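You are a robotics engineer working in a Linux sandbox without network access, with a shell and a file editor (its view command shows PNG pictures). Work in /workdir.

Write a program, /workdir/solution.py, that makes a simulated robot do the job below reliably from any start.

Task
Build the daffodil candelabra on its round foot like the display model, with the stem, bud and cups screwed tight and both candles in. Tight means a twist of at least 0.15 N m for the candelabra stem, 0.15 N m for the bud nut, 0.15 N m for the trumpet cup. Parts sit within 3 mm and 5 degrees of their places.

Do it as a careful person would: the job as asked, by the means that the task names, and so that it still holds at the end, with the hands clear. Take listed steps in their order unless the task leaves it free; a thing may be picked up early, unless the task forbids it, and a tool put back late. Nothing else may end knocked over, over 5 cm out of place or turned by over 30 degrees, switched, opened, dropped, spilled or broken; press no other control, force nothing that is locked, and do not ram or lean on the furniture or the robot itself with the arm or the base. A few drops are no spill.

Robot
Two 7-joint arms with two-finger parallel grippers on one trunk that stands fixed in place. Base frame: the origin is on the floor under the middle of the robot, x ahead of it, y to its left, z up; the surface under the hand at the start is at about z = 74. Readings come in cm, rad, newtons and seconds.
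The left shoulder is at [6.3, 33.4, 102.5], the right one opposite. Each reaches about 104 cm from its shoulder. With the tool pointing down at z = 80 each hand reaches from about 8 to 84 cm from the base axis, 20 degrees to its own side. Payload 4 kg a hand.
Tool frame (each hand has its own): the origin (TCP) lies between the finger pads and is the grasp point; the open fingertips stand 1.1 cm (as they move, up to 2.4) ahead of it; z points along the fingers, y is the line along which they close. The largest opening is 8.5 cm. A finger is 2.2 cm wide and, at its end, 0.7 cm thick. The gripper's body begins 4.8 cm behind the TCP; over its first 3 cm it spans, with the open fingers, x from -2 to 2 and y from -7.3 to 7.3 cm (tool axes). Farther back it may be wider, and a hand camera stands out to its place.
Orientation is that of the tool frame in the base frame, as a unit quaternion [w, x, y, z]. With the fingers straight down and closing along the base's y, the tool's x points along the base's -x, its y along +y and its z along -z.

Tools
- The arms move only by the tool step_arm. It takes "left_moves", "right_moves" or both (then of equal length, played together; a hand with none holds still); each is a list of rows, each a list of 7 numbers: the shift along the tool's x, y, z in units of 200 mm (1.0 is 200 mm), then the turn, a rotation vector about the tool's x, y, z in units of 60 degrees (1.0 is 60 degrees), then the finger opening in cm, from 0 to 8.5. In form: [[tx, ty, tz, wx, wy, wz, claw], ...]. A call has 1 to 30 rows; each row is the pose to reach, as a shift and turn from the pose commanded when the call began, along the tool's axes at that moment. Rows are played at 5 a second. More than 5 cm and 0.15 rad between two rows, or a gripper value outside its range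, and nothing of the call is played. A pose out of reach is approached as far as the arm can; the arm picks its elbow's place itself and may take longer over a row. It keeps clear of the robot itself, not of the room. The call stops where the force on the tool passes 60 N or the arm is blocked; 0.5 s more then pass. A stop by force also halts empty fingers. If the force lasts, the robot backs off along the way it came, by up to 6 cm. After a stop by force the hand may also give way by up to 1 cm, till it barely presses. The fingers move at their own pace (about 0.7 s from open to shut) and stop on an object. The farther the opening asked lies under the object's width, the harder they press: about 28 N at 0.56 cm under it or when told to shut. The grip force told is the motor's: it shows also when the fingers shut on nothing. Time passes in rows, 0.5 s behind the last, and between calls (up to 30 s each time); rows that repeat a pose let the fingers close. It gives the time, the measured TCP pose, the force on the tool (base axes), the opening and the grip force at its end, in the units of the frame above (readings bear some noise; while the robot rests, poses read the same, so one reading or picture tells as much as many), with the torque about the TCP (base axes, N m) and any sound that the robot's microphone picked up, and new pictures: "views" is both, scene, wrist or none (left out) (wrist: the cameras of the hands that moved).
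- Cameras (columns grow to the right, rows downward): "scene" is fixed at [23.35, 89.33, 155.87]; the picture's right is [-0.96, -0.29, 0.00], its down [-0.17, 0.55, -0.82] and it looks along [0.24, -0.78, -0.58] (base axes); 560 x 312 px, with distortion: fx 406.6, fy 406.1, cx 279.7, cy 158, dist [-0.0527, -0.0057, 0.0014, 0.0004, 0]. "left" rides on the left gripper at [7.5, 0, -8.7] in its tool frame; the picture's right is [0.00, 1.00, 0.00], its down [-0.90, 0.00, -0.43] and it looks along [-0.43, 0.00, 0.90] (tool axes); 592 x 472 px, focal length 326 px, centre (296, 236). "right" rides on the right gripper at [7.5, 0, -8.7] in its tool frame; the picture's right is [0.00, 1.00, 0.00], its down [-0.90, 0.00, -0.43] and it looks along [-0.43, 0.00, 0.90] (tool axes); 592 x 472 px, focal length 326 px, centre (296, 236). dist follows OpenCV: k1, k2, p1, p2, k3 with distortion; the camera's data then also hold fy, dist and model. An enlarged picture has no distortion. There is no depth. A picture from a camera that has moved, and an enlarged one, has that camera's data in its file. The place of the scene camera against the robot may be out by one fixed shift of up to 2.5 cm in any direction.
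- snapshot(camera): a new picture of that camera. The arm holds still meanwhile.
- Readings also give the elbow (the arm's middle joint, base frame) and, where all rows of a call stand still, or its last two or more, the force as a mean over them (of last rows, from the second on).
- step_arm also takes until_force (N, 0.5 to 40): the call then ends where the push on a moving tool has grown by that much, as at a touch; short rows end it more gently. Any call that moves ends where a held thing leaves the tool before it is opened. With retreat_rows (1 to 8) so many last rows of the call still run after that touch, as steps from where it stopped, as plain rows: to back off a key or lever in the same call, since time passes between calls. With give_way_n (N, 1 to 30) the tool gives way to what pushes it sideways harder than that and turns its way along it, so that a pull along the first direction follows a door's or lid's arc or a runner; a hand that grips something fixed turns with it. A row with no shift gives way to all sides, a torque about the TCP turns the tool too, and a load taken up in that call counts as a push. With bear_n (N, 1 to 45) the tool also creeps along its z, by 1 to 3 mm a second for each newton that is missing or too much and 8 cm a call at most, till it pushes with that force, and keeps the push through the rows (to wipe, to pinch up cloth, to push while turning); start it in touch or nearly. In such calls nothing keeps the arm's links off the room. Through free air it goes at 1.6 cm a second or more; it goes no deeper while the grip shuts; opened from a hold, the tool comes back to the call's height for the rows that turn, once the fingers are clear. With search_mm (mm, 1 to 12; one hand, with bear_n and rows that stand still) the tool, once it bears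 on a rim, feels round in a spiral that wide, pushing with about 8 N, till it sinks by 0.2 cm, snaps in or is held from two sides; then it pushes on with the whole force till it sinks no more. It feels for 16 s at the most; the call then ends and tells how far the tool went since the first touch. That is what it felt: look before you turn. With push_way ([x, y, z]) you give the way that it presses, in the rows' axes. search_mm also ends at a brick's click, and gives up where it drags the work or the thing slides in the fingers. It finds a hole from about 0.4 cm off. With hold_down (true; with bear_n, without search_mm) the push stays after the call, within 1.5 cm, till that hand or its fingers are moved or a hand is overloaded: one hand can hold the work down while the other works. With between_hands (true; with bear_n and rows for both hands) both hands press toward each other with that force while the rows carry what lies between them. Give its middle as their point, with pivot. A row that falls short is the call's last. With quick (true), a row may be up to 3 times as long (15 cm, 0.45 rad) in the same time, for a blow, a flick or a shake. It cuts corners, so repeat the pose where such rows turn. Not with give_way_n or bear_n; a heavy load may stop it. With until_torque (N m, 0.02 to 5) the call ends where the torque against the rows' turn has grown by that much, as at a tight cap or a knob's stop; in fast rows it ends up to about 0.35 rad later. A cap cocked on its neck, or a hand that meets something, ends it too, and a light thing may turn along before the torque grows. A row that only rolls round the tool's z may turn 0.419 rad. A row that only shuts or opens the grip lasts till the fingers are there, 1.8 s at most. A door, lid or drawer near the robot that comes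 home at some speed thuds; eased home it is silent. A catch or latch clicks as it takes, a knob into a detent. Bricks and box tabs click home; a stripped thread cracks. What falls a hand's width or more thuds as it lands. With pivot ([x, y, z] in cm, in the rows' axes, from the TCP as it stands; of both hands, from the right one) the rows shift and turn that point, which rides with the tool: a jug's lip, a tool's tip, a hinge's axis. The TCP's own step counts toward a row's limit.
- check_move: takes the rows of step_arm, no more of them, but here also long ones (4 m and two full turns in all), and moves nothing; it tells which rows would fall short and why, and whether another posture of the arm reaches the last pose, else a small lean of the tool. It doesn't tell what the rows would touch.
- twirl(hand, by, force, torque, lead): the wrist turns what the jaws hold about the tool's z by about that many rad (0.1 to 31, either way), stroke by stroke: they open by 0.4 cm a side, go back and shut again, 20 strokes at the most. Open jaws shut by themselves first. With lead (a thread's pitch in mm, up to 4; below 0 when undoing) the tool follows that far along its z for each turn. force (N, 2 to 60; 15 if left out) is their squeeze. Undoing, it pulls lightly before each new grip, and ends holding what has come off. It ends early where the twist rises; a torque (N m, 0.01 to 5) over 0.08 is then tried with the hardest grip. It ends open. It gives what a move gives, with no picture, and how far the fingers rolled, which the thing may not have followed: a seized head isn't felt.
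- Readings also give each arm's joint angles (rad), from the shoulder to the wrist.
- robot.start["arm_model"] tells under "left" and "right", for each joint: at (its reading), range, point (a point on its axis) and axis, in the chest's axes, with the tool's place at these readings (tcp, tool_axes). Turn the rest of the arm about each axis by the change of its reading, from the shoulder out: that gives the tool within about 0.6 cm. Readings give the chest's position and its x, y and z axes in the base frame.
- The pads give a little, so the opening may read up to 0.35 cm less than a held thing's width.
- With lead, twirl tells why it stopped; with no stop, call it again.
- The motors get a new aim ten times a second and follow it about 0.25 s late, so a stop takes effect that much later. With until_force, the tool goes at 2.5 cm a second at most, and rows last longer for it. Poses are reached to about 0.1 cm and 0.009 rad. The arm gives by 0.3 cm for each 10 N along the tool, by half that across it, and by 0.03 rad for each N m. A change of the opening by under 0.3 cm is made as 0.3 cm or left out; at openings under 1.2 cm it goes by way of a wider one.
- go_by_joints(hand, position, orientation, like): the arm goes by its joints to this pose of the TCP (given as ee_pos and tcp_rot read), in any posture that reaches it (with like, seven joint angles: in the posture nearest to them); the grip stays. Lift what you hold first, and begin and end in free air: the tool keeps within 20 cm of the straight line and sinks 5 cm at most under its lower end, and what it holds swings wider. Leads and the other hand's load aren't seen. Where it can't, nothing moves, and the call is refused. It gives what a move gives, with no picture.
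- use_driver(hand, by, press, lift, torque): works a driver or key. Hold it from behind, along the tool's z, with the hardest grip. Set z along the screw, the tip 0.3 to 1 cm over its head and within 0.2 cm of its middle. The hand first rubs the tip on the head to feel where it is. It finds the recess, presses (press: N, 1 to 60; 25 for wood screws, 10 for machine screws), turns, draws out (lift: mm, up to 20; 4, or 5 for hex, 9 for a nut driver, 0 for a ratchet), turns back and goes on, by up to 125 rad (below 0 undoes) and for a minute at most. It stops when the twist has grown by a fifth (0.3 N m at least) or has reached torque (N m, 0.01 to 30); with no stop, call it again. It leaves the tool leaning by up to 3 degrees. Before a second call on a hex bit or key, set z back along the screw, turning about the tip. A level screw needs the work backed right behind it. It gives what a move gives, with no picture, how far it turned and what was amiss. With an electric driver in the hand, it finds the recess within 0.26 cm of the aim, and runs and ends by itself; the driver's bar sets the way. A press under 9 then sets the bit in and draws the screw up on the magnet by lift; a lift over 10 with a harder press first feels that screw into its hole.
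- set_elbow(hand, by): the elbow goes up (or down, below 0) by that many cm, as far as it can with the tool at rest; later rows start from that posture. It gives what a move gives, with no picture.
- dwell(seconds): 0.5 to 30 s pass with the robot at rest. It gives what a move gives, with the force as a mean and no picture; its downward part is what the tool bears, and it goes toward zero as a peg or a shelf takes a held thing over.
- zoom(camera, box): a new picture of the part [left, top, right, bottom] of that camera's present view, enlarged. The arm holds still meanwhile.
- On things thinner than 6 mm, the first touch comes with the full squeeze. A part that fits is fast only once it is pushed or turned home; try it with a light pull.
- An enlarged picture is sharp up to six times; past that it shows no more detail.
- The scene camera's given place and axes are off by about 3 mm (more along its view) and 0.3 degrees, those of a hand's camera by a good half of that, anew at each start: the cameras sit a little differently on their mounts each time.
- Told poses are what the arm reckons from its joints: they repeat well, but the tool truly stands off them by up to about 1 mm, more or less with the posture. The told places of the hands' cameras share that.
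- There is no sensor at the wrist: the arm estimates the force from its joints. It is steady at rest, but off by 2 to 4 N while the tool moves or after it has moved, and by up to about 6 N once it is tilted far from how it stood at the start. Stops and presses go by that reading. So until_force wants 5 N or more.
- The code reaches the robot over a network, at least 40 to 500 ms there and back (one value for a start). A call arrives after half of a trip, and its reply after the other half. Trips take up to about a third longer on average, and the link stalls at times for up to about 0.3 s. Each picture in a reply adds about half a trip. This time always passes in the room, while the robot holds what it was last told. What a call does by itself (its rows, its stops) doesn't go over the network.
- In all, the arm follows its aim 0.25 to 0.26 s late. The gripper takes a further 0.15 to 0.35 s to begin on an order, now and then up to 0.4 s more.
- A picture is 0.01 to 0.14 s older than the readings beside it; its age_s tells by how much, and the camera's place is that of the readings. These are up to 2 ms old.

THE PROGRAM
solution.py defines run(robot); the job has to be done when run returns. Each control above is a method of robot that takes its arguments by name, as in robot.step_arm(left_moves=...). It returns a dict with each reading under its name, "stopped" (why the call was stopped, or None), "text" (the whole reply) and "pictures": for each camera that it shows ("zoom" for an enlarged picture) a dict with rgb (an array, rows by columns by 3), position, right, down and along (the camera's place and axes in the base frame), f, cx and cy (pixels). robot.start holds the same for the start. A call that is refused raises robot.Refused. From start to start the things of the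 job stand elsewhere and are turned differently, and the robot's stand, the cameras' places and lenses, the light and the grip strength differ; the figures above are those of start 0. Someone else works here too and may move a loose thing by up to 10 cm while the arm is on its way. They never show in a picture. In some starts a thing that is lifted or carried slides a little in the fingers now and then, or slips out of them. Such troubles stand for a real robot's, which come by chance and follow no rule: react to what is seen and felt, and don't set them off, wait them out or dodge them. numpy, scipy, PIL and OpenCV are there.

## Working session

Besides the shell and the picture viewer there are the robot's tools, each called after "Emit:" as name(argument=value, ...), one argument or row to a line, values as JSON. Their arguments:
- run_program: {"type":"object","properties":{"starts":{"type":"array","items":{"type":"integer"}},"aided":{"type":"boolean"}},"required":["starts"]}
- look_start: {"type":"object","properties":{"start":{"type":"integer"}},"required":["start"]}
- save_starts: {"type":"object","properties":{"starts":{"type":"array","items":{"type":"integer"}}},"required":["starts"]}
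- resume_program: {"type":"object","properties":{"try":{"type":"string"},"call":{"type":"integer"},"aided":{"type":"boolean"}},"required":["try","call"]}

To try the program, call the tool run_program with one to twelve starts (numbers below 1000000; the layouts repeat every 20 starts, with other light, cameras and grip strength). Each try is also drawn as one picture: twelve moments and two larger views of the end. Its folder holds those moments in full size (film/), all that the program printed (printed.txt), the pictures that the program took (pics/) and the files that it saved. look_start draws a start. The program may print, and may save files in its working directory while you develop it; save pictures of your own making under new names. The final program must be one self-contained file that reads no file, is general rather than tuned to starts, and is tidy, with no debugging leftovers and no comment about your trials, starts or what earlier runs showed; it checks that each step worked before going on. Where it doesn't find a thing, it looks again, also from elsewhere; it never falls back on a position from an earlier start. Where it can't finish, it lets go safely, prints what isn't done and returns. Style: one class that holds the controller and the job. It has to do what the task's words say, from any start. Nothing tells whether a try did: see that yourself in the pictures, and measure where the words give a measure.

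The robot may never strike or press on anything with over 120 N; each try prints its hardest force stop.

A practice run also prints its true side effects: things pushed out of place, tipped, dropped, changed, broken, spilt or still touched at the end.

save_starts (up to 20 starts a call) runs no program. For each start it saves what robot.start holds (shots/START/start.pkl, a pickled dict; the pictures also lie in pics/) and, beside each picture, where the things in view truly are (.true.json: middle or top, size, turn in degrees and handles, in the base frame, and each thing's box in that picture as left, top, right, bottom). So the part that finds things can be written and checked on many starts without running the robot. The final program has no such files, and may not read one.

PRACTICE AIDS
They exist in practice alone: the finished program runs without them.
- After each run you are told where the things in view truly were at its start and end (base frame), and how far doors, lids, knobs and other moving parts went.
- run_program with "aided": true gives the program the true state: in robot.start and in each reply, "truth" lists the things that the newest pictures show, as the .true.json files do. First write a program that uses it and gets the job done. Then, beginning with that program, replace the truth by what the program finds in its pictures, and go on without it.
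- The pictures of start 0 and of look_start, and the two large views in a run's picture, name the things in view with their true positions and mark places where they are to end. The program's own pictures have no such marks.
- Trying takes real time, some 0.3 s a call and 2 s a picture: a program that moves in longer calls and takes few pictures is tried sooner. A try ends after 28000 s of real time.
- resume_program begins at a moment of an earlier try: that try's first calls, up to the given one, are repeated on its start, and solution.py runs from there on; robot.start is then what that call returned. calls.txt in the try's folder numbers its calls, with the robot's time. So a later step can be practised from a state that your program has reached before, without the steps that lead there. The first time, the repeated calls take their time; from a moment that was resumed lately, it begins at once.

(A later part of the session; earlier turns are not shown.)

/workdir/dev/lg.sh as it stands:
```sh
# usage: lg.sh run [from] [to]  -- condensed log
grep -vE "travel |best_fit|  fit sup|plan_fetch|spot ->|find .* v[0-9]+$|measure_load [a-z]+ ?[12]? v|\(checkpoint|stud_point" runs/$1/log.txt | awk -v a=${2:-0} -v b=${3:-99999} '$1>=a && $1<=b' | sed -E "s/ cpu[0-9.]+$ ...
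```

View /workdir/runs/022_start129/film.png

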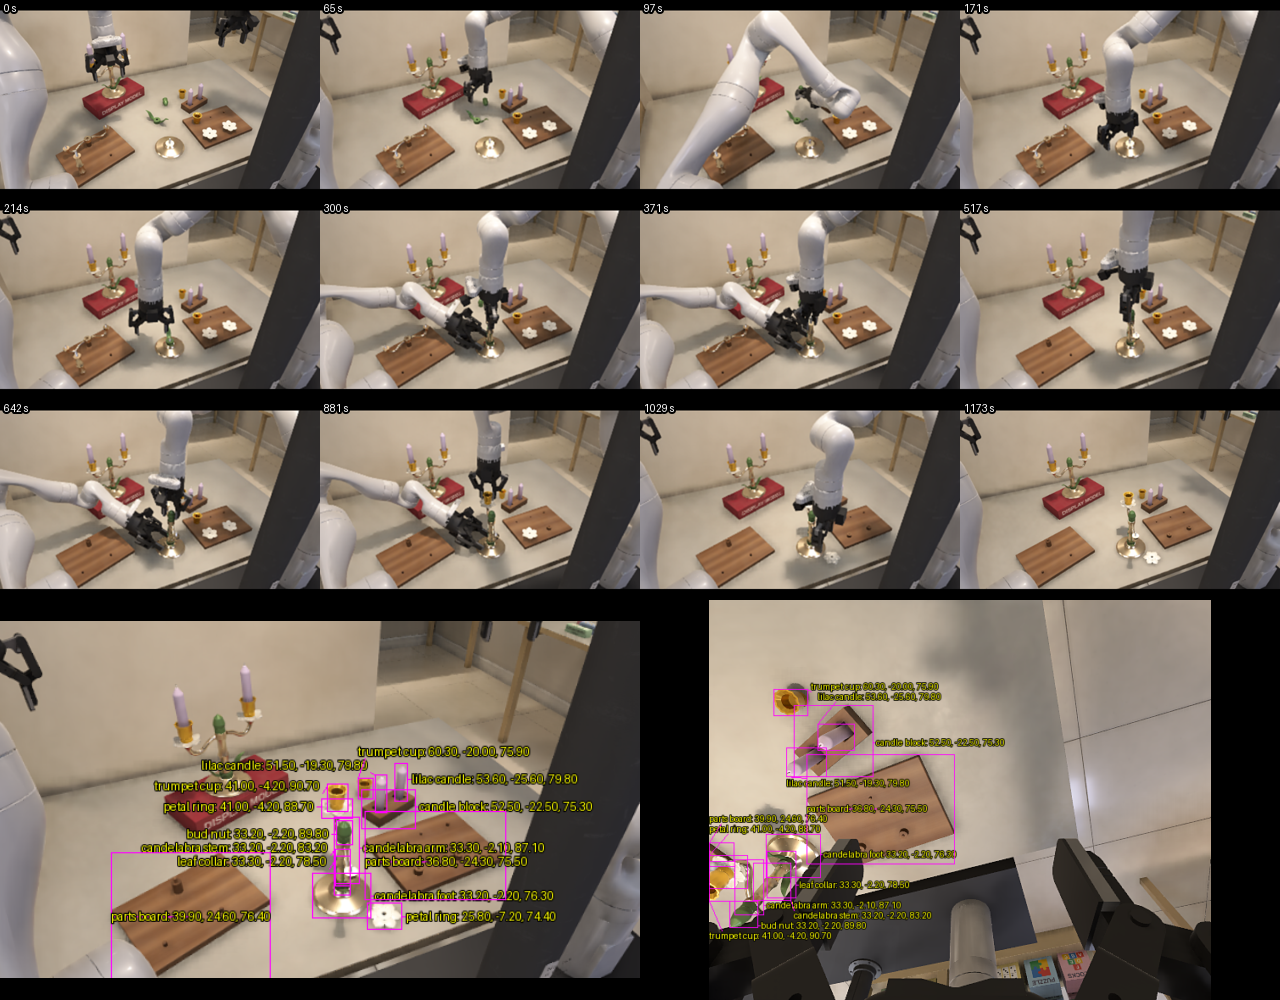

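```bash
cd /workdir && cat src/20_parts.py; W=170 bash dev/lg.sh 022_start129 | tail -60; ls runs/022_start129 | grep ck | tail; cat dev/ck.py
```

```text
# ---------------------------------------------------------------- shapes
# A part's frame lies in the middle of its underside, z up along its axis, x along its length.
# A shape is made of skins; a skin is a row of rings of points. A ring given twice is a crisp edge.

def turned(outline, at=(0, 0, 0), count=36):
    """A skin from an outline of radius and height that runs from below, round the outside, to the top."""
    angles = np.arange(count) * 2 * np.pi / count
    return np.array([np.c_[radius * np.cos(angles), radius * np.sin(angles), np.zeros(count) + height] + at
                     for radius, height in outline])


def swept(path, section):
    """A skin along a path of x, z, half width and half thickness."""
    path = np.array(path, float)
    along = unit(np.gradient(path[:, :2], axis=0))
    return np.array([[(x - dz * thick * up, wide * aside, z + dx * thick * up) for aside, up in section]
                     for (x, z, wide, thick), (dx, dz) in zip(path, along)])


def block(low, high):
    corners = np.array([[low[0], low[1]], [high[0], low[1]], [high[0], high[1]], [low[0], high[1]]])
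    middle = np.tile(corners.mean(0), (4, 1))
    return np.array([np.c_[ring, np.full(4, z)] for ring, z in
                     ((middle, low[2]), (corners, low[2]), (corners, high[2]), (middle, high[2]))])


def both_ends(*skins):
    return [skin * flip for skin in skins for flip in ((1, 1, 1), (-1, -1, 1))]


def stud(radius, base, top):
    return [(radius, base), (radius, top - 0.6 * radius), (radius - 0.09, top), (0, top)]


def washer(bore, radius, height):
    return turned([(bore, height / 2), (bore, 0), (radius, 0), (radius, height), (bore, height), (bore, height / 2)])


def mesh_of(skins):
    """The faces of the skins, and their edges, each with the normals of the faces at its sides."""
    faces, normals, edges, sides = [], [], [], []
    for rings in skins:
        beside = np.roll(rings, -1, 1)
        normal = unit(np.cross(beside[1:] - rings[:-1], rings[1:] - beside[:-1]))
        faces.append(np.stack([rings[:-1], beside[:-1], beside[1:], rings[1:]], 2).reshape(-1, 4, 3))
        normals.append(normal.reshape(-1, 3))
        edges += [np.stack([rings[1:-1], beside[1:-1]], 2), np.stack([rings[:-1], rings[1:]], 2)]
        sides += [np.stack([normal[:-1], normal[1:]], 2), np.stack([np.roll(normal, 1, 1), normal], 2)]
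    edges, sides = (np.vstack([item.reshape(-1, 2, 3) for item in items]) for items in (edges, sides))
    faces = np.vstack(faces)
    centre = (faces.min((0, 1)) + faces.max((0, 1))) / 2
    return SimpleNamespace(faces=faces, normals=np.vstack(normals), edges=edges, sides=sides, centre=centre,
                           radius=np.linalg.norm(faces - centre, axis=2).max(),
                           sharp=np.sum(sides[:, 0] * sides[:, 1], 1) < 0.75)


def cloud_of(mesh, spacing=0.5):
    """Points all over a mesh."""
    shares = np.linspace(0, 1, 30 if len(mesh.faces) < 500 else 14)
    u, v = (grid.reshape(-1, 1) for grid in np.meshgrid(shares, shares))
    points = (np.c_[(1 - u) * (1 - v), u * (1 - v), u * v, (1 - u) * v] @ mesh.faces).reshape(-1, 3)
    points = points[np.argsort(-np.linalg.norm(points - points.mean(0), axis=1))]
    cells = np.floor(points / spacing) @ (1e6, 1e3, 1)
    return points[np.sort(np.unique(cells, return_index=True)[1])]


def board(*pegs):
    return [block((-11.5, -8.5, 0), (11.5, 8.5, 1.4))] + [
        turned([(radius, 1.4), (radius, top), (0, top)], (x, y, 0), 8) for x, y, radius, top in pegs]


ROUND = [(np.cos(a), np.sin(a)) for a in np.arange(14) * 2 * np.pi / 14]
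FLAT = [(1, -1), (1, 1), (-1, 1), (-1, -1)]
ARM_SPAN = 8.0
ARM_TUBE = [(1.41, 0.79), (2.5, 0.52), (3.34, 0.1), (4.27, -0.64), (5.0, -1.08), (5.9, -1.22), (6.8, -1.0),
            (7.43, -0.49), (7.92, 0.39)]
LEAF = [(1.5, 0.83, 0.6), (2.18, 1.26, 0.79), (2.73, 1.69, 0.88), (3.1, 2.22, 0.9), (3.65, 3.11, 0.75),
        (4.18, 3.61, 0.55), (4.88, 3.89, 0.31), (5.62, 4.0, 0.05)]
LOBES = np.resize([3.12, 3.02, 2.86, 2.64, 2.48, 2.13, 2.48, 2.64, 2.86, 3.02], 60)
LOBE_RISE = np.resize([0.52, 0.57, 0.56, 0.56, 0.48, 0.4, 0.48, 0.56, 0.56, 0.57], 60)

SKINS = {
    "foot": [turned([(0, 0), (5.52, 0), (5.52, 0.38), (4.99, 0.87), (4.99, 0.87), (2.5, 1.55), (1.6, 2.37),
                     (1.6, 2.37)] + stud(0.39, 2.37, 4.7), count=48)],
    "collar": [washer(0.43, 1.475, 1.37), *both_ends(swept([(*spot, 0.05) for spot in LEAF], FLAT))],
    "stem": [turned([(0, 0), (1.14, 0), (1.14, 1.25), (0.94, 1.7), (0.94, 3.65), (1.26, 4.4), (0.94, 5.2),
                     (0.95, 8.1), (1.155, 8.5)] + stud(0.39, 8.5, 10.8))],
    "arm": [washer(0.42, 1.225, 1.44), *both_ends(
        swept([(x, z, 0.47, 0.47) for x, z in ARM_TUBE], ROUND),
        turned([(0, 0.4), (0.45, 0.4), (1.1, 1.52), (1.1, 2.1)] + stud(0.295, 2.1, 3.4), (ARM_SPAN, 0, 0), 24))],
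    "bud": [turned([(0, 0), (1.145, 0), (1.145, 1.17), (1.145, 1.17), (1.325, 2.0), (0.905, 3.35), (0.09, 4.2),
                    (0, 4.2)])],
    "petals": [washer(0.335, 1.395, 0.42),
               turned([(1.3, 0.07), (LOBES, LOBE_RISE - 0.1), (LOBES, LOBE_RISE), (1.3, 0.27)], count=60)],
    "cup": [turned([(0, 0), (1.24, 0), (1.24, 1.0), (1.46, 1.4), (1.45, 3.2), (np.resize([1.945, 1.78], 24), 3.8),
                    (np.resize([1.675, 1.535], 24), 3.8), (1.08, 3.3), (1.08, 3.3), (1.08, 1.3), (0, 1.3)], count=24)],
    "candle": [turned([(0, 0), (1.04, 0), (1.04, 8.72), (0.3, 10.0), (0.07, 10.0), (0.07, 10.7), (0, 10.7)])],
    "board": board(),
    "stem board": board((0, 4.5, 0.9, 3.7), (-7.5, -5, 0.35, 2.3), (3.5, -5, 0.35, 2.7)),
    "petal board": board((-7, -4.5, 0.9, 2.6), (2.5, -4.5, 0.9, 2.6), *[(x, 4.5, 0.25, 2.2) for x in (-7, 0, 7)]),
    "candle block": [block((-6, -2.75, 0), (6, 2.75, 2.6))],
    "riser": [block((-13, -6.5, 0), (13, 6.5, 5))],
    "model": [block((-5.6, -5.6, 5), (5.6, 5.6, 11)), block((-11.3, -3.2, 11), (11.3, 3.2, 32))],
}


def shape_of(skins, colour=None, middle=0.0, period=0.0, *rests):
    """middle: the height of a point on the axis; period: the turn after which the shape repeats, 0 if it is
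    round; rests: ways to stand or lie, as tilt about x in degrees and lift over the ground."""
    mesh = mesh_of(skins)
    cloud = cloud_of(mesh, 0.5 if np.ptp(mesh.faces) < 20 else 0.9)
    rims = [np.linspace(a, b, int(np.linalg.norm(b - a) / 0.25)) for a, b in mesh.edges[mesh.sharp]
            if np.linalg.norm(b - a) > 5 and 1 < a[2] == b[2] <= 5]
    return SimpleNamespace(mesh=mesh, cloud=cloud, solid=np.vstack([cloud, *rims]), colour=colour, period=period,
                           size=np.linalg.norm(cloud - middle * UP, axis=1).max(), middle=middle * UP, rests=rests)


# Colours are ranges of log(red / green) and log(blue / green), with the table's as zero.
GREEN, YELLOW, LILAC = ((-0.5, -0.7), (-0.1, -0.12)), ((0, -3), (0.7, -0.42)), ((-0.02, 0.1), (0.2, 0.4))
WHITE, BRASS = ((-0.2, -0.03), (0.02, 0.16)), ((0.02, -0.65), (0.45, -0.04))
WOOD, RED, MIXED = ((0.11, -0.3), (0.35, -0.06)), ((0.45, -0.1), (2, 0.5)), ((-9, -9), (9, 9))
SHAPES = {kind: shape_of(SKINS[kind], *looks) for kind, looks in {
    "foot": (BRASS, 1.5, 0, (0, 0)),
    "collar": (GREEN, 0.7, np.pi, (0, 0), (90, 0), (113, 0)),
    "stem": (BRASS, 5.0, 0, (0, 0), (91, 0)),
    "arm": (BRASS, 0.7, np.pi, (0, 0.6), (90, 0)),
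    "bud": (GREEN, 2.0, 0, (0, 0), (85, 0), (107, 0)),
    "petals": (WHITE, 0.3, np.pi / 3, (0, 1.2), (0, 0), (180, 0)),
    "cup": (YELLOW, 2.0, np.pi / 6, (0, 0), (80, 0), (180, 0)),
    "candle": (LILAC, 5.0, 0, (0, 0.6), (90, 0)),
    "board": (WOOD, 1.4, np.pi, (0, 0)),
    "stem board": (),
    "petal board": (),
    "candle block": (WOOD, 2.6, np.pi, (0, 0)),
    "riser": (RED, 5.0, np.pi, (0, 0)),
    "model": (),
}.items()}
BOARDS = {"stem board": {"arm": (0, 4.5), "stem": (-7.5, -5)},
          "petal board": {"petals 1": (-7, -4.5), "petals 2": (2.5, -4.5)}}
BOARD_SIZE = (11.5, 8.5, 1.4)


def kind_of(name):
    return name.rstrip(" 12")


def shape_named(name):
    return SHAPES[kind_of(name)]


def pad_skins():
    """The rubber pads and the plates behind them, in the tool frame, with the fingers wide open."""
    arc = np.radians([0, 22, 45, 68, 90])
    side = np.vstack([(1.1, -2.6), np.c_[0.62 + 0.48 * np.cos(arc), 0.68 + 0.48 * np.sin(arc)]])
    rim = np.vstack([side * (-1, 1), side[::-1]])
    middle = np.tile(rim.mean(0), (len(rim), 1))
    return both_ends(*[np.array([np.insert(ring, 1, y, axis=1) for ring, y in
                                 ((middle, inner), (rim, inner), (rim, outer), (middle, outer))])
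                       for inner, outer in ((4.295, 4.45), (4.45, 4.96))])


def hand_mesh(opening):
    return mesh_of([block(box[:3] - 0.05, box[3:6] + 0.05) for box in hand_boxes(opening)[:8]])


# ---------------------------------------------------------------- grips and steps

def grip(point, width, bite, yaws=None, skews=(0,), slope=0, cost=0.0):
    """Where the fingers meet a part and how far their tips go past that point. yaws: the hand's turns about
    the part's axis in degrees, None for any; slope: how far the pinched faces are turned about the part's y."""
    return SimpleNamespace(point=np.array(point, float), width=width, bite=bite, yaws=yaws, skews=skews,
                           slope=np.radians(slope), cost=cost)


GRIPS = {
    "foot": [grip((0, 0, 3.7), 0.8, 1.0)],
    "collar": [grip((0, 0, 0.85), 3.0, 0.6, (0, 180), (0, 15, -15, 30, -30, 42, -42)),
               *[grip((end * 3.2, 0, 2.4), 0.55, 0.6, (90, 270), slope=end * 33, cost=6) for end in (1, -1)]],
    "stem": [grip((0, 0, 8.2), 2.3, 1.4)],
    "arm": [grip((0, 0, 0.8), 2.5, 0.8, (0, 180), (0, 15, -15)),
            *[grip((end * ARM_SPAN, 0, 1.8), 2.2, 0.7, (90, 270), cost=6) for end in (1, -1)]],
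    "bud": [grip((0, 0, 2.0), 2.6, 1.0), grip((0, 0, 2.1), 4.1, 0.8, (90, 270), slope=90, cost=4)],
    "petals": [grip((0, 0, 0.4), 5.4, 0.8, range(0, 360, 60))],
    "cup": [grip((0, 0, 2.8), 3.3, 1.0)],
    "candle": [grip((0, 0, 7.8), 2.1, 1.4)],
}


def step_of(base, at, tip, drop=0.0, turns=0, play=None):
    """A part's seat on its base; how far the stud's tip or the cup's rim lies above the seat; how far above it
    the part comes to rest on its thread; the turns from there to the seat; and how far it may be out of line."""
    return SimpleNamespace(base=base, at=np.array(at, float), tip=tip, drop=drop, turns=turns, play=play)


STEPS = {
    "collar": step_of("foot", (0, 0, 2.4), 2.3, play=0.17),
    "stem": step_of("foot", (0, 0, 3.8), 0.9, 0.38, 3),
    "arm": step_of("stem", (0, 0, 8.5), 2.3, play=0.045),
    "bud": step_of("stem", (0, 0, 10.0), 0.8, 0.6, 6),
    "petals 1": step_of("arm", (ARM_SPAN, 0, 2.1), 1.3, play=0.07),
    "cup 1": step_of("arm", (ARM_SPAN, 0, 2.5), 0.9, 0.3, 3),
    "petals 2": step_of("arm", (-ARM_SPAN, 0, 2.1), 1.3, play=0.07),
    "cup 2": step_of("arm", (-ARM_SPAN, 0, 2.5), 0.9, 0.3, 3),
    "candle 1": step_of("cup 1", (0, 0, 1.3), 2.5),
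    "candle 2": step_of("cup 2", (0, 0, 1.3), 2.5),
}
 931.8 #584 step right {'until_torque': 0.2} [41.01 -4.17 93. ] y-61 l0 F [-1.4, -1.6, 0.2] tz -0.02 w 3.33 stopped in row 2 (right hand): the torque grew by the amount a
 934.9 #587 stroke -> 5 twist 0.43 gentle True holder [35.48 0.23 76.91] F[0.7, 2.7, 23.9] w6.26
 935.8 #588 step left {} [35.39 0.29 77.16] y50 l62 F [-0.2, 1.3, -2.5] tz -0.19 w 6.16 stopped in row 1 (left hand): the held thing left the tool 
 946.5 #593 screw -> True turned 1121
 952.0 #602 match -> foot [33.28 -2.21 74.09] y-0 t0.2 ERR[ 0.09 -0.01 0.14] true [33.2, -2.2, 76.3] y100.0 t0
 952.0 #602 follow_leaves -> collar y-17 t0.0 arm y-15 t0.0 true arm1] y-15.0 t0 collar5] y-17.0 t0
 952.0 #602 height_on_seat -> 0.017361734109144322 [41.02 -4.25 88.89] y4 t0.0 ERR[ 0.02 -0.05 0.09] true [41.0, -4.2, 90.7] y-86.0 t0
 952.0 #602 persist =========== install petals 2
 952.0 #602 height_on_seat -> None [ 31.8 -17.67 76.69] y-26 t0.5 ERR[-0. 0.03 0.09] true [31.8, -17.7, 77.0] y-86.0 t0
 969.8 #610 match -> petals 2 [ 31.87 -17.7 76.67] y-26 t0.1 ERR[0.06 0. 0.07] true [31.8, -17.7, 77.0] y-86.0 t0
 969.8 #610 pick petals 2 v106
 976.3 #614 step left {'until_force': 10} [ 31.89 -17.75 78.24] y94 l0 F [0.4, -0.4, 0.4] tz -0.07 w 7.21 
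 979.8 #616 pick -> w 5.35 grip 37.2
 979.8 #616 insert petals 2 v107
 981.6 #618 step left {} [ 26.74 -11.37 90.05] y132 l0 F [1.7, -0.5, -2.3] tz -0.15 w 3.99 stopped in row 6 (left hand): the held thing left the tool 
 981.6 #618 find RAISED RuntimeError('it slipped out of the fingers')
 981.6 #618 insert RAISED RuntimeError('it slipped out of the fingers')
 981.6 #618 draw_back 
 984.5 #620 height_on_seat -> None [ 26.7 -11.35 74. ] y12 t0.5 ERR[-5.1 6.36 -2.6 ] true [31.8, -17.7, 77.0] y-86.0 t0
 998.1 #633 match -> petals 2 [25.87 -7.21 74.8 ] y5 t179.8 ERR[ 0.07 -0.01 -0. ] true [25.8, -7.2, 74.4] y-175.0 t180
 998.1 #633 draw_back 
1004.2 #635 height_on_seat -> None [25.87 -7.21 74.8 ] y5 t179.8 ERR[ 0.07 -0.01 -0. ] true [25.8, -7.2, 74.4] y-175.0 t180
1018.3 #643 match -> petals 2 [25.9 -7.16 74.92] y5 t179.4 ERR[0.11 0.04 0.12] true [25.8, -7.2, 74.4] y-175.0 t180
1018.3 #643 draw_back 
1025.0 #645 height_on_seat -> None [25.9 -7.16 74.92] y5 t179.4 ERR[0.11 0.04 0.12] true [25.8, -7.2, 74.4] y-175.0 t180
1031.7 #651 match -> petals 2 [25.9 -7.16 74.88] y5 t179.5 ERR[0.1 0.04 0.08] true [25.8, -7.2, 74.4] y-175.0 t180
1031.7 #651 draw_back 
1037.9 #653 height_on_seat -> None [25.9 -7.16 74.88] y5 t179.5 ERR[0.1 0.04 0.08] true [25.8, -7.2, 74.4] y-175.0 t180
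1043.8 #659 match -> petals 2 [25.91 -7.16 74.88] y5 t179.4 ERR[0.11 0.04 0.08] true [25.8, -7.2, 74.4] y-175.0 t180
1043.8 #659 draw_back 
1050.8 #661 height_on_seat -> None [25.91 -7.16 74.88] y5 t179.4 ERR[0.11 0.04 0.08] true [25.8, -7.2, 74.4] y-175.0 t180
1057.1 #667 match -> petals 2 [25.91 -7.16 74.89] y5 t179.6 ERR[0.11 0.04 0.09] true [25.8, -7.2, 74.4] y-175.0 t180
1057.1 #667 draw_back 
1063.7 #669 height_on_seat -> None [25.91 -7.16 74.89] y5 t179.6 ERR[0.11 0.04 0.09] true [25.8, -7.2, 74.4] y-175.0 t180
1070.4 #675 match -> petals 2 [25.9 -7.17 74.83] y5 t179.6 ERR[0.1 0.03 0.03] true [25.8, -7.2, 74.4] y-175.0 t180
1070.4 #675 draw_back 
1076.3 #677 height_on_seat -> None [25.9 -7.17 74.83] y5 t179.6 ERR[0.1 0.03 0.03] true [25.8, -7.2, 74.4] y-175.0 t180
1081.8 #683 match -> petals 2 [25.87 -7.17 74.86] y5 t179.6 ERR[0.08 0.03 0.06] true [25.8, -7.2, 74.4] y-175.0 t180
1081.8 #683 draw_back 
1087.8 #685 height_on_seat -> None [25.87 -7.17 74.86] y5 t179.6 ERR[0.08 0.03 0.06] true [25.8, -7.2, 74.4] y-175.0 t180
1094.6 #691 match -> petals 2 [25.89 -7.17 74.85] y5 t179.6 ERR[0.09 0.03 0.05] true [25.8, -7.2, 74.4] y-175.0 t180
1094.6 #691 draw_back 
1101.0 #693 height_on_seat -> None [25.89 -7.17 74.85] y5 t179.6 ERR[0.09 0.03 0.05] true [25.8, -7.2, 74.4] y-175.0 t180
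1107.3 #699 match -> petals 2 [25.91 -7.15 74.89] y5 t179.6 ERR[0.11 0.05 0.09] true [25.8, -7.2, 74.4] y-175.0 t180
1107.3 #699 draw_back 
1113.8 #701 height_on_seat -> None [25.91 -7.15 74.89] y5 t179.6 ERR[0.11 0.05 0.09] true [25.8, -7.2, 74.4] y-175.0 t180
1120.4 #707 match -> petals 2 [25.9 -7.18 74.88] y5 t179.7 ERR[0.1 0.02 0.08] true [25.8, -7.2, 74.4] y-175.0 t180
1120.4 #707 draw_back 
1127.8 #709 height_on_seat -> None [25.9 -7.18 74.88] y5 t179.7 ERR[0.1 0.02 0.08] true [25.8, -7.2, 74.4] y-175.0 t180
1135.0 #715 match -> petals 2 [25.9 -7.16 74.9 ] y5 t179.4 ERR[0.11 0.04 0.1 ] true [25.8, -7.2, 74.4] y-175.0 t180
1135.0 #715 draw_back 
1141.6 #717 height_on_seat -> None [25.9 -7.16 74.9 ] y5 t179.4 ERR[0.11 0.04 0.1 ] true [25.8, -7.2, 74.4] y-175.0 t180
1148.2 #723 match -> petals 2 [25.88 -7.18 74.86] y5 t179.8 ERR[0.08 0.02 0.06] true [25.8, -7.2, 74.4] y-175.0 t180
1148.2 #723 draw_back 
1155.8 #725 height_on_seat -> None [25.88 -7.18 74.86] y5 t179.8 ERR[0.08 0.02 0.06] true [25.8, -7.2, 74.4] y-175.0 t180
1162.8 #731 match -> petals 2 [25.88 -7.17 74.85] y5 t179.8 ERR[0.08 0.03 0.05] true [25.8, -7.2, 74.4] y-175.0 t180
1162.8 #731 draw_back 
1169.6 #733 persist RAISED LookupError('petals 2: there is no way to grip it')
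1169.6 #733 let_go v135
1172.5 #735 END cpu 270.259657737
ck0717.pkl
ck0725.pkl
v012_pick_bud.pkl
v024_pick_collar.pkl
v033_pick_stem.pkl
v046_pick_arm.pkl
v055_pick_bud.pkl
v074_pick_petals1.pkl
v087_pick_cup1.pkl
v106_pick_petals2.pkl
exec(open('/workdir/dev/vis.py').read())
def restore(path,n):
    b=builder(n); d=pickle.load(open(path,'rb')); d.pop('lens'); vars(b).update(d); return b
def P(F):
    if F is None: return "None"
    return f"{F[:3,3]} y{np.degrees(bearing(F[:3,0])):.0f} t{np.degrees(tilt_of(F)):.1f}"
def T(F):
    y, l = yaw_and_lean(F); return f"{F[:3,3]} y{np.degrees(y):.0f} l{np.degrees(np.linalg.norm(l)):.0f}"
def VR(p):
    """a logged view, as the program had it"""
    d=pk.load(p); cover=[(hand_mesh(d.opening),d.tool)]
    if d.load: cover.append((shape_named(d.load[0]).mesh,d.tool@d.load[1]))
    v=view_of(d.rgb,d.f,d.centre,d.frame,cover,d.tint); v.d=d; return v
def state(v,n):
    b=builder(n); b.poses={k:x.copy() for k,x in v.d.poses.items()}; b.built=list(v.d.built)
    if v.d.load: b.load[v.d.hand]=SimpleNamespace(name=v.d.load[0],frame=v.d.load[1],width=v.d.opening,point=GRIPS[kind_of(v.d.load[0])][0].point)
    return b
def drawfit(v,items,cover=(),scale=1):
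    im=cv2.resize(v.rgb,None,fx=scale,fy=scale,interpolation=cv2.INTER_CUBIC)
    for mesh,frame in items:
        p,n=outline(v,mesh,frame); s=uncovered(v,p,cover); p,n=p[s],n[s]
        if not len(p): continue
        px=project(v,p); o,st=edges_across(v,px,n,4); tol=max(1.2,.03*v.f/np.linalg.norm(frame[:3,3]-v.frame[:3,3])); q=np.max(st*np.exp(-.5*(o/tol)**2),1)
        for u,k in zip((px+.5)*scale-.5,q): cv2.circle(im,(int(round(u[0]*4)),int(round(u[1]*4))),6,(0,0,255) if k>.4 else (255,0,0),-1,cv2.LINE_AA,2)
    return im
def truth(v,name,F):
    k=kind_of(name); c=place(F,(0,0,HC[k])); ts=[t for t in v.d.truth if NAMES.get(t['name'])==k]
    return min(ts,key=lambda t:np.linalg.norm(c-t['centre'])) if ts else None
```

```bash
cd /workdir && cat src/50_control.py
```

```text
# ---------------------------------------------------------------- the robot and the job

# The hand camera in the tool frame: columns are the picture's right, its down and the view.
CAMERA = pose((7.54, 0.03, -8.74), turn([0, -0.4457, 0]) @ turn(np.pi / 2 * UP))
SURVEY = (("right", 47, -32, -90), ("left", 48, 8, 0), ("left", 47, 10, 90), ("left", 47, 32, 90),
          ("right", 47, -10, -90))
SECOND_SURVEY = (("right", 46, -40, -45), ("right", 48, -8, 0), ("right", 38, -18, -130), ("left", 38, 18, 130),
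                 ("left", 46, 42, 45))
SURVEY_HEIGHT = TABLE + 39
WORK_AREA = ((16, -62, TABLE), (92, 66, TABLE))
GOOD_FIT = 0.5
GOOD_MERIT = 0.85
HOME_JOINTS = (-0.8, 0.33, -0.75, 1.3, 0.2, 1.6, 0.0)  # the elbow up and out
HOLDS = ((2.0, 6.4, 0), (3.5, 5.0, 1.5))  # how far from the foot's middle, the opening, and the cost
LOST_TOUCH = "left the tool"  # told of a load, but also of a fingertip that lifts off the foot
TIGHT = 0.15
FIRM = 0.26
SLACK = np.radians(3.5)  # an arm that is pushed back by more has loosened the stem
UPRIGHT = 0.35
STOOD_UP = ("bud", "cup 1", "cup 2")
CHANCY = 25  # the cost of a grip that is very shallow or may brush something
ATTEMPTS = 14


def rows_to(tool, poses, opening):
    """The rows for step_arm that lead from where the tool is through the poses."""
    rows, last = [], np.zeros(3)
    for goal in poses:
        step = inverse(tool) @ goal
        rotvec = rotvec_of(step[:3, :3])
        if rotvec @ last < 0 and np.linalg.norm(last) > 2:
            rotvec -= 2 * np.pi * unit(rotvec)
        last = rotvec
        rows.append([*map(float, step[:3, 3] / 20), *map(float, rotvec * 3 / np.pi), float(opening)])
    return rows


def ball(centre, radius):
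    return centre + radius * np.vstack([np.eye(3), -np.eye(3)])


def distance(a, b):
    return float(np.linalg.norm(a[:3, 3] - b[:3, 3]))


class CandelabraBuilder:
    """A step that goes wrong raises RuntimeError; the job then backs off, looks again and goes on from there."""

    def __init__(self, robot):
        self.robot = robot
        self.state = robot.start
        self.chains = {hand: arm_chain(robot.start, hand) for hand in HANDS}
        self.claw = {hand: WIDE_OPEN for hand in HANDS}
        self.load = {hand: None for hand in HANDS}
        self.mount = {}
        self.tint = {}
        self.reading_error = {hand: pose() for hand in HANDS}
        self.active = "left"
        self.poses = {}
        self.built = ["foot"]
        self.mislaid = set()
        self.shunned = []
        self.dead_ends = {hand: [] for hand in HANDS}
        self.turned = {}
        self.tight = set()
        self.last_seen = {}
        self.table_area = None
        self.direction = None
        self.squeeze = 28.0

    # ------------------------------------------------------------ moving

    def call(self, control, **arguments):
        try:
            reply = getattr(self.robot, control)(**arguments)
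        except self.robot.Refused as refusal:
            raise RuntimeError(f"{control} was refused: {refusal}") from refusal
        if "left_ee_pos" in reply:
            self.state = reply
        return reply

    def reading(self, hand):
        w, x, y, z = self.state[hand + "_tcp_rot"]
        return pose(self.state[hand + "_ee_pos"], Rotation.from_quat([x, y, z, w]).as_matrix())

    def tool(self, hand):
        """The tool's pose: its reading, set right by the finer one that came with the last picture."""
        return self.reading(hand) @ self.reading_error[hand]

    def opening(self, hand):
        return self.state[hand + "_gripper_width"]

    def step(self, hand, rows, **options):
        """Play rows and watch the load. Gives the reason if they ended early without harm."""
        stopped = self.call("step_arm", **{hand + "_moves": rows}, **options)["stopped"] or ""
        load = self.load[hand]
        if load:
            self.poses[load.name] = self.tool(hand) @ load.frame
            if LOST_TOUCH in stopped or self.opening(hand) < 0.5 * load.width - 0.2:
                self.load[hand] = None
                self.poses[load.name][2, 3] = TABLE
                self.mislaid.add(load.name)
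                raise RuntimeError("it slipped out of the fingers")
        if stopped and not options and LOST_TOUCH not in stopped:
            raise RuntimeError(f"the {hand} arm was stopped")
        return stopped

    def play(self, hand, poses, **options):
        for first in range(0, len(poses), 30):
            some = poses[first:first + 30]
            stopped = self.step(hand, rows_to(self.tool(hand), some, self.claw[hand]), **options)
            if stopped:
                return stopped
            miss = inverse(self.tool(hand)) @ some[-1]
            if np.linalg.norm(miss[:3, 3]) > 1.0 or np.linalg.norm(rotvec_of(miss[:3, :3])) > 0.06:
                self.shunned.append(poses[-1])
                raise RuntimeError(f"the {hand} arm fell short")
        return ""

    @staticmethod
    def carry_on(move):
        """Take a move up again where a lost touch ends it. True if the stop that it asked for came."""
        for _ in range(10):
            stopped = move()
            if LOST_TOUCH not in stopped:
                return bool(stopped)
        raise RuntimeError("a hand keeps catching on something")

    def line(self, hand, goal, stride=3.0, **options):
        return self.carry_on(lambda: self.play(hand, between(self.tool(hand), goal, stride), **options))

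    def roll(self, hand, angle, pace=0.4, sink=0.0, **options):
        """Turn the tool about its own axis while it sinks along it."""
        goal = self.tool(hand) @ upright((0, 0, sink), angle)

        def rest_of_the_way():
            rest = inverse(self.tool(hand)) @ goal
            whole = np.array([0, 0, rest[2, 3] / 20, 0, 0, bearing(rest[:3, 0]) * 3 / np.pi])
            shares = np.linspace(0, 1, int(abs(bearing(rest[:3, 0])) / pace) + 2)[1:]
            return self.step(hand, [[*map(float, share * whole), self.claw[hand]] for share in shares], **options)

        return self.carry_on(rest_of_the_way)

    def settle(self, hand, goal):
        """Take out what the last move fell short by."""
        for _ in range(2):
            error = inverse(self.tool(hand)) @ goal
            if np.linalg.norm(error[:3, 3]) > 0.04 or np.linalg.norm(rotvec_of(error[:3, :3])) > 0.005:
                self.line(hand, goal)

    def feel_way(self, hand, goal, stride, force):
        """Go straight to a pose, but end at a touch. A stop that the next try gets past was no touch."""
        for _ in range(4):
            before = self.tool(hand)
            touched = self.line(hand, goal, stride, until_force=force)
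            if not touched or distance(self.tool(hand), goal) < 0.3 or distance(self.tool(hand), before) < 0.15:
                return

    def set_claw(self, hand, opening):
        self.claw[hand] = float(np.clip(opening, 0, WIDE_OPEN))
        self.carry_on(lambda: self.step(hand, [[0] * 6 + [self.claw[hand]]]))

    def back_off(self, hand, length=5.0):
        self.line(hand, self.tool(hand) @ pose((0, 0, -length)), 1.5)

    def obstacles(self, without=(), hand=None):
        """Points on all that is known to be there; with a hand given, on the other hand too."""
        clouds = [place(frame, shape_named(name).solid) for name, frame in self.poses.items()
                  if name not in without and name not in self.mislaid and not self.holder_of(name)]
        clouds += [place(frame, shape_named(name).cloud) for name, frame in self.last_seen.items()]
        if hand:
            clouds.append(place(self.tool(OTHER[hand]), hand_points(self.opening(OTHER[hand]))))
        return np.vstack(clouds + [np.zeros((1, 3))])

    def holder_of(self, name):
        return next((hand for hand, load in self.load.items() if load and load.name == name), None)

    def bulk(self, hand, opening):
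        """The hand's boxes at an opening, or as it is with one more round its load."""
        load = self.load[hand]
        if load is None:
            return hand_boxes(opening)
        cloud = place(load.frame, shape_named(load.name).cloud)
        return np.vstack([hand_boxes(load.width), [*cloud.min(0), *cloud.max(0), 0]])

    def within_reach(self, hand, tool):
        wrist = to_wrist(self.chains[hand], tool)
        spread = np.linalg.norm(wrist[:2])
        excess = spread - np.sqrt(max(ARM_REACH ** 2 - wrist[2] ** 2, 1))
        return shifted(tool, -max(excess, 0) * np.r_[wrist[:2], 0] / spread)

    def ways_out(self, tool):
        """Shifts that may take a hand out from under something: none, back along itself, away from the foot."""
        away = unit((tool[:3, 3] - self.poses.get("foot", tool)[:3, 3]) * (1, 1, 0))
        return [np.zeros(3), -8 * tool[:3, 2], 6 * away, -16 * tool[:3, 2]]

    def candidate_routes(self, hand, goal):
        """Lists of poses from here to the goal, the most direct first. The wrist never rolls past its ends."""
        chain, tools, ends = self.chains[hand], (self.tool(hand), goal), []
        joints = elbow_up_joints(chain, goal)
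        rolls = (chain.side * self.state[hand + "_joint angles"][6],
                 wrist_roll(chain, goal) if joints is None else chain.side * joints[6])
        for tool, roll in zip(tools, rolls):
            yaw, lean = yaw_and_lean(tool)
            about = bearing(to_wrist(chain, tool)) + np.pi - roll
            ends.append(np.r_[tool[:3, 3], about + wrap(yaw - about), lean])
        stride = 3.0 if self.load[hand] else 4.2
        for shifts in sorted(product(*map(self.ways_out, tools)), key=lambda pair: np.linalg.norm(pair, axis=1).sum()):
            out, back = (end + np.r_[shift, 0, 0, 0, 0] for end, shift in zip(ends, shifts))
            heights = [height for height in max(out[2], back[2]) + np.array([0, 3, 6, 10, 14, 19, 25, 32])
                       if height < TABLE + 46]
            for over in [[]] + [[np.r_[end[:2], height, end[3:]] for end in (out, back)] for height in heights]:
                corners, stations = [ends[0], out, *over, back, ends[1]], []
                for a, b in zip(corners, corners[1:]):
                    angle = abs(b[3] - a[3]) + np.linalg.norm(b[4:] - a[4:])
                    count = int(np.ceil(max(np.linalg.norm(b[:3] - a[:3]) / stride, angle / 0.135)))
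                    stations += list(np.linspace(a, b, count + 1)[1:])
                yield [tools[0], *[self.within_reach(hand, tool_pose(station[:3], station[3], station[4:]))
                                   for station in stations[:-1]], goal]

    def route(self, hand, goal):
        """Poses from here to the goal: straight if there is room, else round what is in the way."""
        boxes, points = self.bulk(hand, self.claw[hand]), self.obstacles(hand=hand)
        ends = [(tool[:2, 3], clearance(tool, boxes, points)) for tool in (self.tool(hand), goal)]
        best = (-np.inf, None)
        for poses in self.candidate_routes(hand, goal):
            halves = [pose((a[:3, 3] + b[:3, 3]) / 2, b[:3, :3]) for a, b in zip(poses, poses[1:])]
            spare = np.inf
            for tool in halves[::-1] + poses[1:]:
                wanted = min(2.0, *[gap + 0.3 * np.linalg.norm(tool[:2, 3] - end) - 0.2 for end, gap in ends])
                spare = min(spare, clearance(tool, boxes, points) - wanted)
                if spare <= best[0] + 0.1:
                    break
            if spare > best[0] + 0.1:
                best = (spare, poses)
            if best[0] > -0.15:
                break
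        else:
            if min(clearance(tool, boxes, points) for tool in best[1]) < min(0, ends[0][1], ends[1][1]) - 0.1:
                self.shunned.append(goal)
                raise RuntimeError(f"the {hand} hand's way is blocked")
        return [step for a, b in zip(best[1], best[1][1:]) for step in between(a, b, 4.8)]

    def can_follow(self, hand, poses):
        some = poses[::-(len(poses) // 30 + 1)][::-1]
        rows = rows_to(self.tool(hand), some, self.claw[hand])
        return "fall short" not in self.call("check_move", **{hand + "_moves": rows})["text"]

    def travel(self, hand, goal, opening=WIDE_OPEN):
        """Go to a pose round what is in the way. An empty hand arrives with the given opening."""
        self.claw[hand] = min(self.claw[hand], opening)
        poses = self.route(hand, goal)
        if not self.can_follow(hand, poses):
            self.unwind(hand)
            poses = self.route(hand, goal)
            if not self.can_follow(hand, poses):
                self.dead_ends[hand].append(to_wrist(self.chains[hand], goal))
                raise RuntimeError(f"the {hand} arm has no way there")
        if self.play(hand, poses):
            raise RuntimeError(f"the {hand} hand caught on something")
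        if not self.load[hand] and self.claw[hand] < opening:
            self.set_claw(hand, opening)

    def unwind(self, hand):
        """Rise above everything and take up the usual posture."""
        home = self.home(hand)
        for elbow in (0, -10, 15):
            rise = home[2, 3] - self.tool(hand)[2, 3]
            if rise > 1:
                if elbow:
                    self.call("set_elbow", hand=hand, by=elbow)
                poses = [self.within_reach(hand, tool) for tool in
                         between(self.tool(hand), shifted(self.tool(hand), (rise + 3) * UP), 3.0)]
                self.step(hand, rows_to(self.tool(hand), poses, self.claw[hand]))
        if self.tool(hand)[2, 3] > home[2, 3] - 7:
            x, y, z, w = map(float, Rotation.from_matrix(home[:3, :3]).as_quat())
            self.call("go_by_joints", hand=hand, position=home[:3, 3].tolist(), orientation=[w, x, y, z],
                      like=list(HOME_JOINTS))

    @staticmethod
    def home(hand):
        return tool_pose((50, SIDE[hand] * 44, TABLE + 39), np.pi + SIDE[hand] * 0.3)

    def park(self, hand):
        if distance(self.tool(hand), self.home(hand)) > 2:
            self.travel(hand, self.home(hand))
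            if np.abs(np.subtract(self.state[hand + "_joint angles"], HOME_JOINTS))[:3].max() > 0.6:
                with suppress(RuntimeError):
                    self.unwind(hand)

    def use(self, hand):
        """Give one hand the table."""
        self.park(OTHER[hand])
        self.active = hand

    def effort(self, hand, tool):
        """How awkward a pose is for the arm: infinite if it is too far off, high if it went wrong before."""
        chain = self.chains[hand]
        wrist, roll = to_wrist(chain, tool), abs(wrist_roll(chain, tool))
        stretch = np.linalg.norm(wrist)
        from_other = np.linalg.norm(to_wrist(self.chains[OTHER[hand]], tool)[:2])
        if stretch > ARM_REACH or from_other < 17 or abs(wrist[1] + chain.points[1][1]) > 70:
            return np.inf
        mishaps = sum(distance(tool, bad) < 7 and np.linalg.norm(tool[:3, :3] - bad[:3, :3]) < 0.4
                      for bad in self.shunned)
        dead_ends = sum(np.linalg.norm(wrist - bad) < 10 for bad in self.dead_ends[hand])
        return (max(0, stretch - 64) / 8 + max(0, 38 - stretch) / 6 + max(0, 25 - from_other) / 4
                + 0.15 * roll + 1.5 * max(0, roll - 2.0) + max(0, -chain.side * tool[1, 3]) / 25
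                + 2 * mishaps + CHANCY / 2 * dead_ends)

    def reaches(self, hand, *tools):
        return all(elbow_up_joints(self.chains[hand], tool) is not None for tool in tools)

    # ------------------------------------------------------------ looking

    def picture(self, hand, points=None):
        """A view by a hand's camera; enlarged to take in the points if there are any."""
        if points is None:
            picture = self.call("snapshot", camera=hand)["pictures"][hand]
        else:
            lens = self.robot.start["pictures"][hand]
            size = np.array(lens["rgb"].shape[1::-1])
            local = place(inverse(self.tool(hand) @ self.mount.get(hand, CAMERA)), np.reshape(points, (-1, 3)))
            pixels = np.clip(lens["f"] * local[:, :2] / np.maximum(local[:, 2:], 1) + (lens["cx"], lens["cy"]), 0, size)
            half = size * np.clip(0.52 * np.max(np.ptp(pixels, axis=0) / size), 1 / 12, 0.498)
            middle = np.clip((pixels.min(0) + pixels.max(0)) / 2, half, size - half)
            box = np.r_[middle - half, middle + half].tolist()
            picture = self.call("zoom", camera=hand, box=box)["pictures"]["zoom"]
        axes = turn(rotvec_of(np.c_[picture["right"], picture["down"], picture["along"]]))
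        tool = pose(picture["position"], axes) @ inverse(CAMERA)
        self.reading_error[hand] = inverse(self.reading(hand)) @ tool
        cover = [(hand_mesh(self.opening(each)), self.tool(each)) for each in HANDS
                 if each == hand or distance(self.tool(each), tool) < 25]
        if self.load[hand]:
            cover.append((shape_named(self.load[hand].name).mesh, tool @ self.load[hand].frame))
        return view_of(picture["rgb"], picture["f"], (picture["cx"], picture["cy"]),
                       tool @ self.mount.get(hand, CAMERA), cover, self.tint.get(hand, (0, 0)))

    def calibrate(self, hand):
        """Find how the camera truly sits, from where it sees the finger pads."""
        views = [self.picture(hand, ball(place(self.tool(hand), (0, side * 4.8, -0.8)), 2.6)) for side in (1, -1)]
        for view in views:
            view.frame, view.cover = CAMERA, []
        pads, support = fit(views, mesh_of(pad_skins()), pose(), [0.3] * 3 + [0.003] * 3, reach=0.5)
        if support > GOOD_FIT:
            self.mount[hand] = inverse(pads) @ CAMERA

    def survey(self, stations):
        """Views of the whole table from high above."""
        taken = []
        for hand, x, y, yaw in stations:
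            if abs(self.tool(OTHER[hand])[1, 3] - y) < 30:
                self.park(OTHER[hand])
            self.travel(hand, tool_pose((x, y, SURVEY_HEIGHT), np.radians(yaw)))
            if hand not in self.mount and not self.load[hand]:
                self.calibrate(hand)
            view = self.picture(hand)
            if hand not in self.tint:
                table = grid_of((34, -40, TABLE), (66, 45, TABLE), 1.0)
                columns, rows = project(view, table[uncovered(view, table, [])]).astype(int).T
                view.tint = self.tint[hand] = np.median(view.chroma[rows, columns], axis=0)
            taken.append(view)
        return taken

    def viewpoints(self, hand, centre, yaw, heights, aside):
        """Two tool poses, side by side, from which the camera sees a point."""
        boxes, points = self.bulk(hand, WIDE_OPEN), self.obstacles(hand=hand)
        choices = product(np.radians(np.arange(-180, 180, 20)), (2.0, 5.5, 9.0), heights, (0, 0.3, 0.6))
        options = [(abs(extra) / 2 + abs(ahead - 5.5) * 0.06 + height / 10 + lean * 3, yaw + extra, ahead, height, lean)
                   for extra, ahead, height, lean in choices]
        best = (np.inf, None)
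        for cost, angle, ahead, height, lean in sorted(options):
            if cost >= best[0]:
                break
            axes = tool_pose((0, 0, 0), angle, -lean * level(angle + np.pi / 2))[:3, :3]
            tools = [pose(centre - axes @ (CAMERA[:3, 3] + (-ahead, side, height)), axes) for side in (aside, -aside)]
            cost += max(self.effort(hand, tool) for tool in tools)
            if (cost < best[0] and all(clearance(tool, boxes, points) > 1.8 for tool in tools)
                    and self.reaches(hand, *tools)):
                best = (cost, tools)
        if best[1] is None:
            raise RuntimeError("there is no place to look from")
        return sorted(best[1], key=lambda tool: distance(tool, self.tool(hand)))

    def look(self, hand, centre, radius, yaw=None, overview=False):
        """Views of a ball round a point from two places: close by, or higher up if the ball is large."""
        self.use(hand)
        yaw = yaw_and_lean(self.tool(hand))[0] if yaw is None else yaw
        heights, aside = ((17, 20, 24, 29, 36), 6.5) if radius < 13 else ((34, 40, 46), 8.0)
        views = []
        for tool in self.viewpoints(hand, centre, yaw, heights, aside):
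            self.travel(hand, tool)
            views += [self.picture(hand, ball(centre, radius))] + ([self.picture(hand)] if overview else [])
        return views

    def shape(self, name):
        """A thing's shape; the foot's takes in what is built on it, and may have been turned a little."""
        if name != "foot" or len(self.built) == 1:
            return shape_named(name)
        skins = [place(self.poses[part], skin) - self.poses["foot"][:3, 3]
                 for part in self.group(name) for skin in SKINS[kind_of(part)]]
        return shape_of(skins, MIXED, 1.5, np.pi / 2, (0, 0))

    def group(self, name):
        """The parts that are matched as one with a thing. The leaves can turn against the arm."""
        if name != "foot":
            return [name]
        return [part for part in self.built if part != "collar" or "arm" not in self.built]

    def middle(self, name):
        return place(self.poses[name], shape_named(name).middle)

    def cover(self, name, low=True):
        """Meshes with poses of the other things that may hide a thing; low ones only if asked for."""
        return [(shape_named(other).mesh, frame) for other, frame in self.poses.items()
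                if other not in self.group(name) and other not in self.mislaid and not self.holder_of(other)
                and (low or "board" not in other and other not in ("candle block", "foot"))]

    def on_ground(self, spots):
        """The spots, raised where they lie over a board."""
        spots = spots.copy()
        for name, frame in self.poses.items():
            if "board" in name:
                spots[np.all(np.abs(place(inverse(frame), spots)[:, :2]) < BOARD_SIZE[:2], axis=1), 2] += BOARD_SIZE[2]
        return spots

    def best_fit(self, views, name, guesses, reach=0.4):
        """The pose that suits the views best, of those that the guesses lead to, and its support."""
        shape, loose = self.shape(name), name in STEPS
        spread = [0.4, 0.4, 0.3, 0.12, 0.12, 0.15] if loose else [0.5, 0.5, 0.15, 0.002, 0.002, 0.08]
        cover = [(mesh, frame) for mesh, frame in self.cover(name) if distance(frame, guesses[0]) < 30]
        return max((fit(views, shape.mesh, guess, spread, shape.middle, cover, reach=reach) for guess in guesses),
                   key=lambda result: result[1])

    def spot(self, views, name, low, high):
        """Search wide views for a thing between two corners of the table. Gives its pose, or None."""
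        shape, step = self.shape(name), 0.4 if name in STEPS else 0.8
        spots = grid_of(low, high, step)
        if name in STEPS:
            spreads = [np.linalg.norm(spots[:, :2] - chain.points[1][:2], axis=1) for chain in self.chains.values()]
            spots = self.on_ground(spots[np.min(spreads, axis=0) < ARM_REACH + 6])
        twins = [self.middle(other) for other in self.poses.keys() - self.mislaid - {name}
                 if kind_of(other) == kind_of(name)]
        best = (GOOD_MERIT, None)
        for rest in rests_of(shape, step):
            found = search(views, shape, spots, [rest], step, self.cover(name, low=name not in STEPS))
            for score, guess in distinct(found, shape, 4):
                if score + 0.9 > best[0]:
                    frame, support = self.best_fit(views, name, [guess], 2 * step)
                    points = place(frame, shape.cloud[::len(shape.cloud) // 40])
                    in_sight = sum(uncovered(view, points, self.cover(name)).mean() for view in views)
                    merit = score + support * min(1, in_sight / 0.6)
                    if merit > best[0] and all(np.linalg.norm(place(frame, shape.middle) - twin) > 2 for twin in twins):
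                        best = (merit, frame)
            if best[0] > GOOD_MERIT + 0.3:
                break
        return best[1]

    def match(self, views, name):
        """A thing's pose in close views, if it is about where it was: at rest, or else turned any way."""
        shape, middle = self.shape(name), self.middle(name)
        frame, support = self.best_fit(views, name, [self.poses[name]])
        rests = rests_of(shape, 0.25 if name in STEPS else 0.5)
        spots = grid_of(np.r_[middle[:2] - 2, TABLE], np.r_[middle[:2] + 2, TABLE], 0.2)
        trials = [(self.on_ground(spots) if name in STEPS else spots, rests, 0.25)]
        if name in STEPS:
            trials.append((grid_of(middle - (2, 2, 1.2), middle + 2, 0.4), [(0, all_attitudes(shape, 0.45))], 0.45))
        for spots, rests, step in trials:
            found = search(views, shape, spots, rests, step, self.cover(name, low=False))
            guesses = [frame] + [guess for _, guess in distinct(found, shape, 4)]
            frame, support = self.best_fit(views, name, guesses, 2 * step)
            if support > GOOD_FIT + 0.08:
                break
        return frame if support > GOOD_FIT else None

    def set_pose(self, name, frame):
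        """Note where a thing is; what is built moves with the foot."""
        self.mislaid.discard(name)
        if name != "foot" or name not in self.poses:
            self.poses[name] = frame
            return
        change = upright(frame[:3, 3], bearing(frame[:3, 0])) @ inverse(self.poses["foot"])
        carried = [part for part in STEPS if part in self.built or self.near_seat(part)]
        self.poses.update({part: change @ self.poses[part] for part in carried}, foot=pose(frame[:3, 3]))

    def follow_leaves(self, views):
        guesses = [self.poses["collar"] @ upright((0, 0, 0), yaw) for yaw in (0, 0.1, 0.2, 0.3, -0.1, -0.2)]
        frame, support = self.best_fit(views, "collar", guesses)
        if support > GOOD_FIT:
            self.poses["collar"] = upright(self.poses["collar"][:3, 3], bearing(frame[:3, 0]))

    def find(self, name, stance):
        """Measure where a thing is, and search ever wider for it if it has gone. Gives the close views.

        stance() tells the hand to look with, the point and radius to look at, and the hand's best yaw."""
        with_arm = name == "foot" and "arm" in self.built
        for scope in ("there", "near", "table", "table again")[name in self.mislaid:]:
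            if scope == "near":
                self.last_seen[name] = self.poses[name]
                centre = np.r_[self.middle(name)[:2], TABLE]
                hand = self.active if self.load[self.active] or abs(centre[1]) < 12 else HANDS[int(centre[1] < 0)]
                views = self.look(hand, centre + 2 * UP, 19)
                frame = self.spot(views, name, centre - (17, 17, 0), centre + (17, 17, 0))
            elif scope != "there":
                frame = self.spot(self.survey(SURVEY if scope == "table" else SECOND_SURVEY), name, *WORK_AREA)
            else:
                frame = self.poses[name]
            for _ in range(3):
                if frame is None:
                    break
                self.set_pose(name, frame)
                hand, centre, radius, yaw = stance()
                views = self.look(hand, centre, radius, yaw, overview=with_arm)
                frame, before = self.match(views, name), self.middle(name)
                if frame is not None and np.linalg.norm(place(frame, shape_named(name).middle) - before) < 1.2:
                    self.set_pose(name, frame)
                    self.last_seen.pop(name, None)
                    if with_arm:
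                        self.follow_leaves(views)
                    return views
                if frame is None:
                    self.shunned.append(self.tool(hand))
        self.mislaid.add(name)
        raise LookupError(f"the {name} is nowhere to be seen")
```

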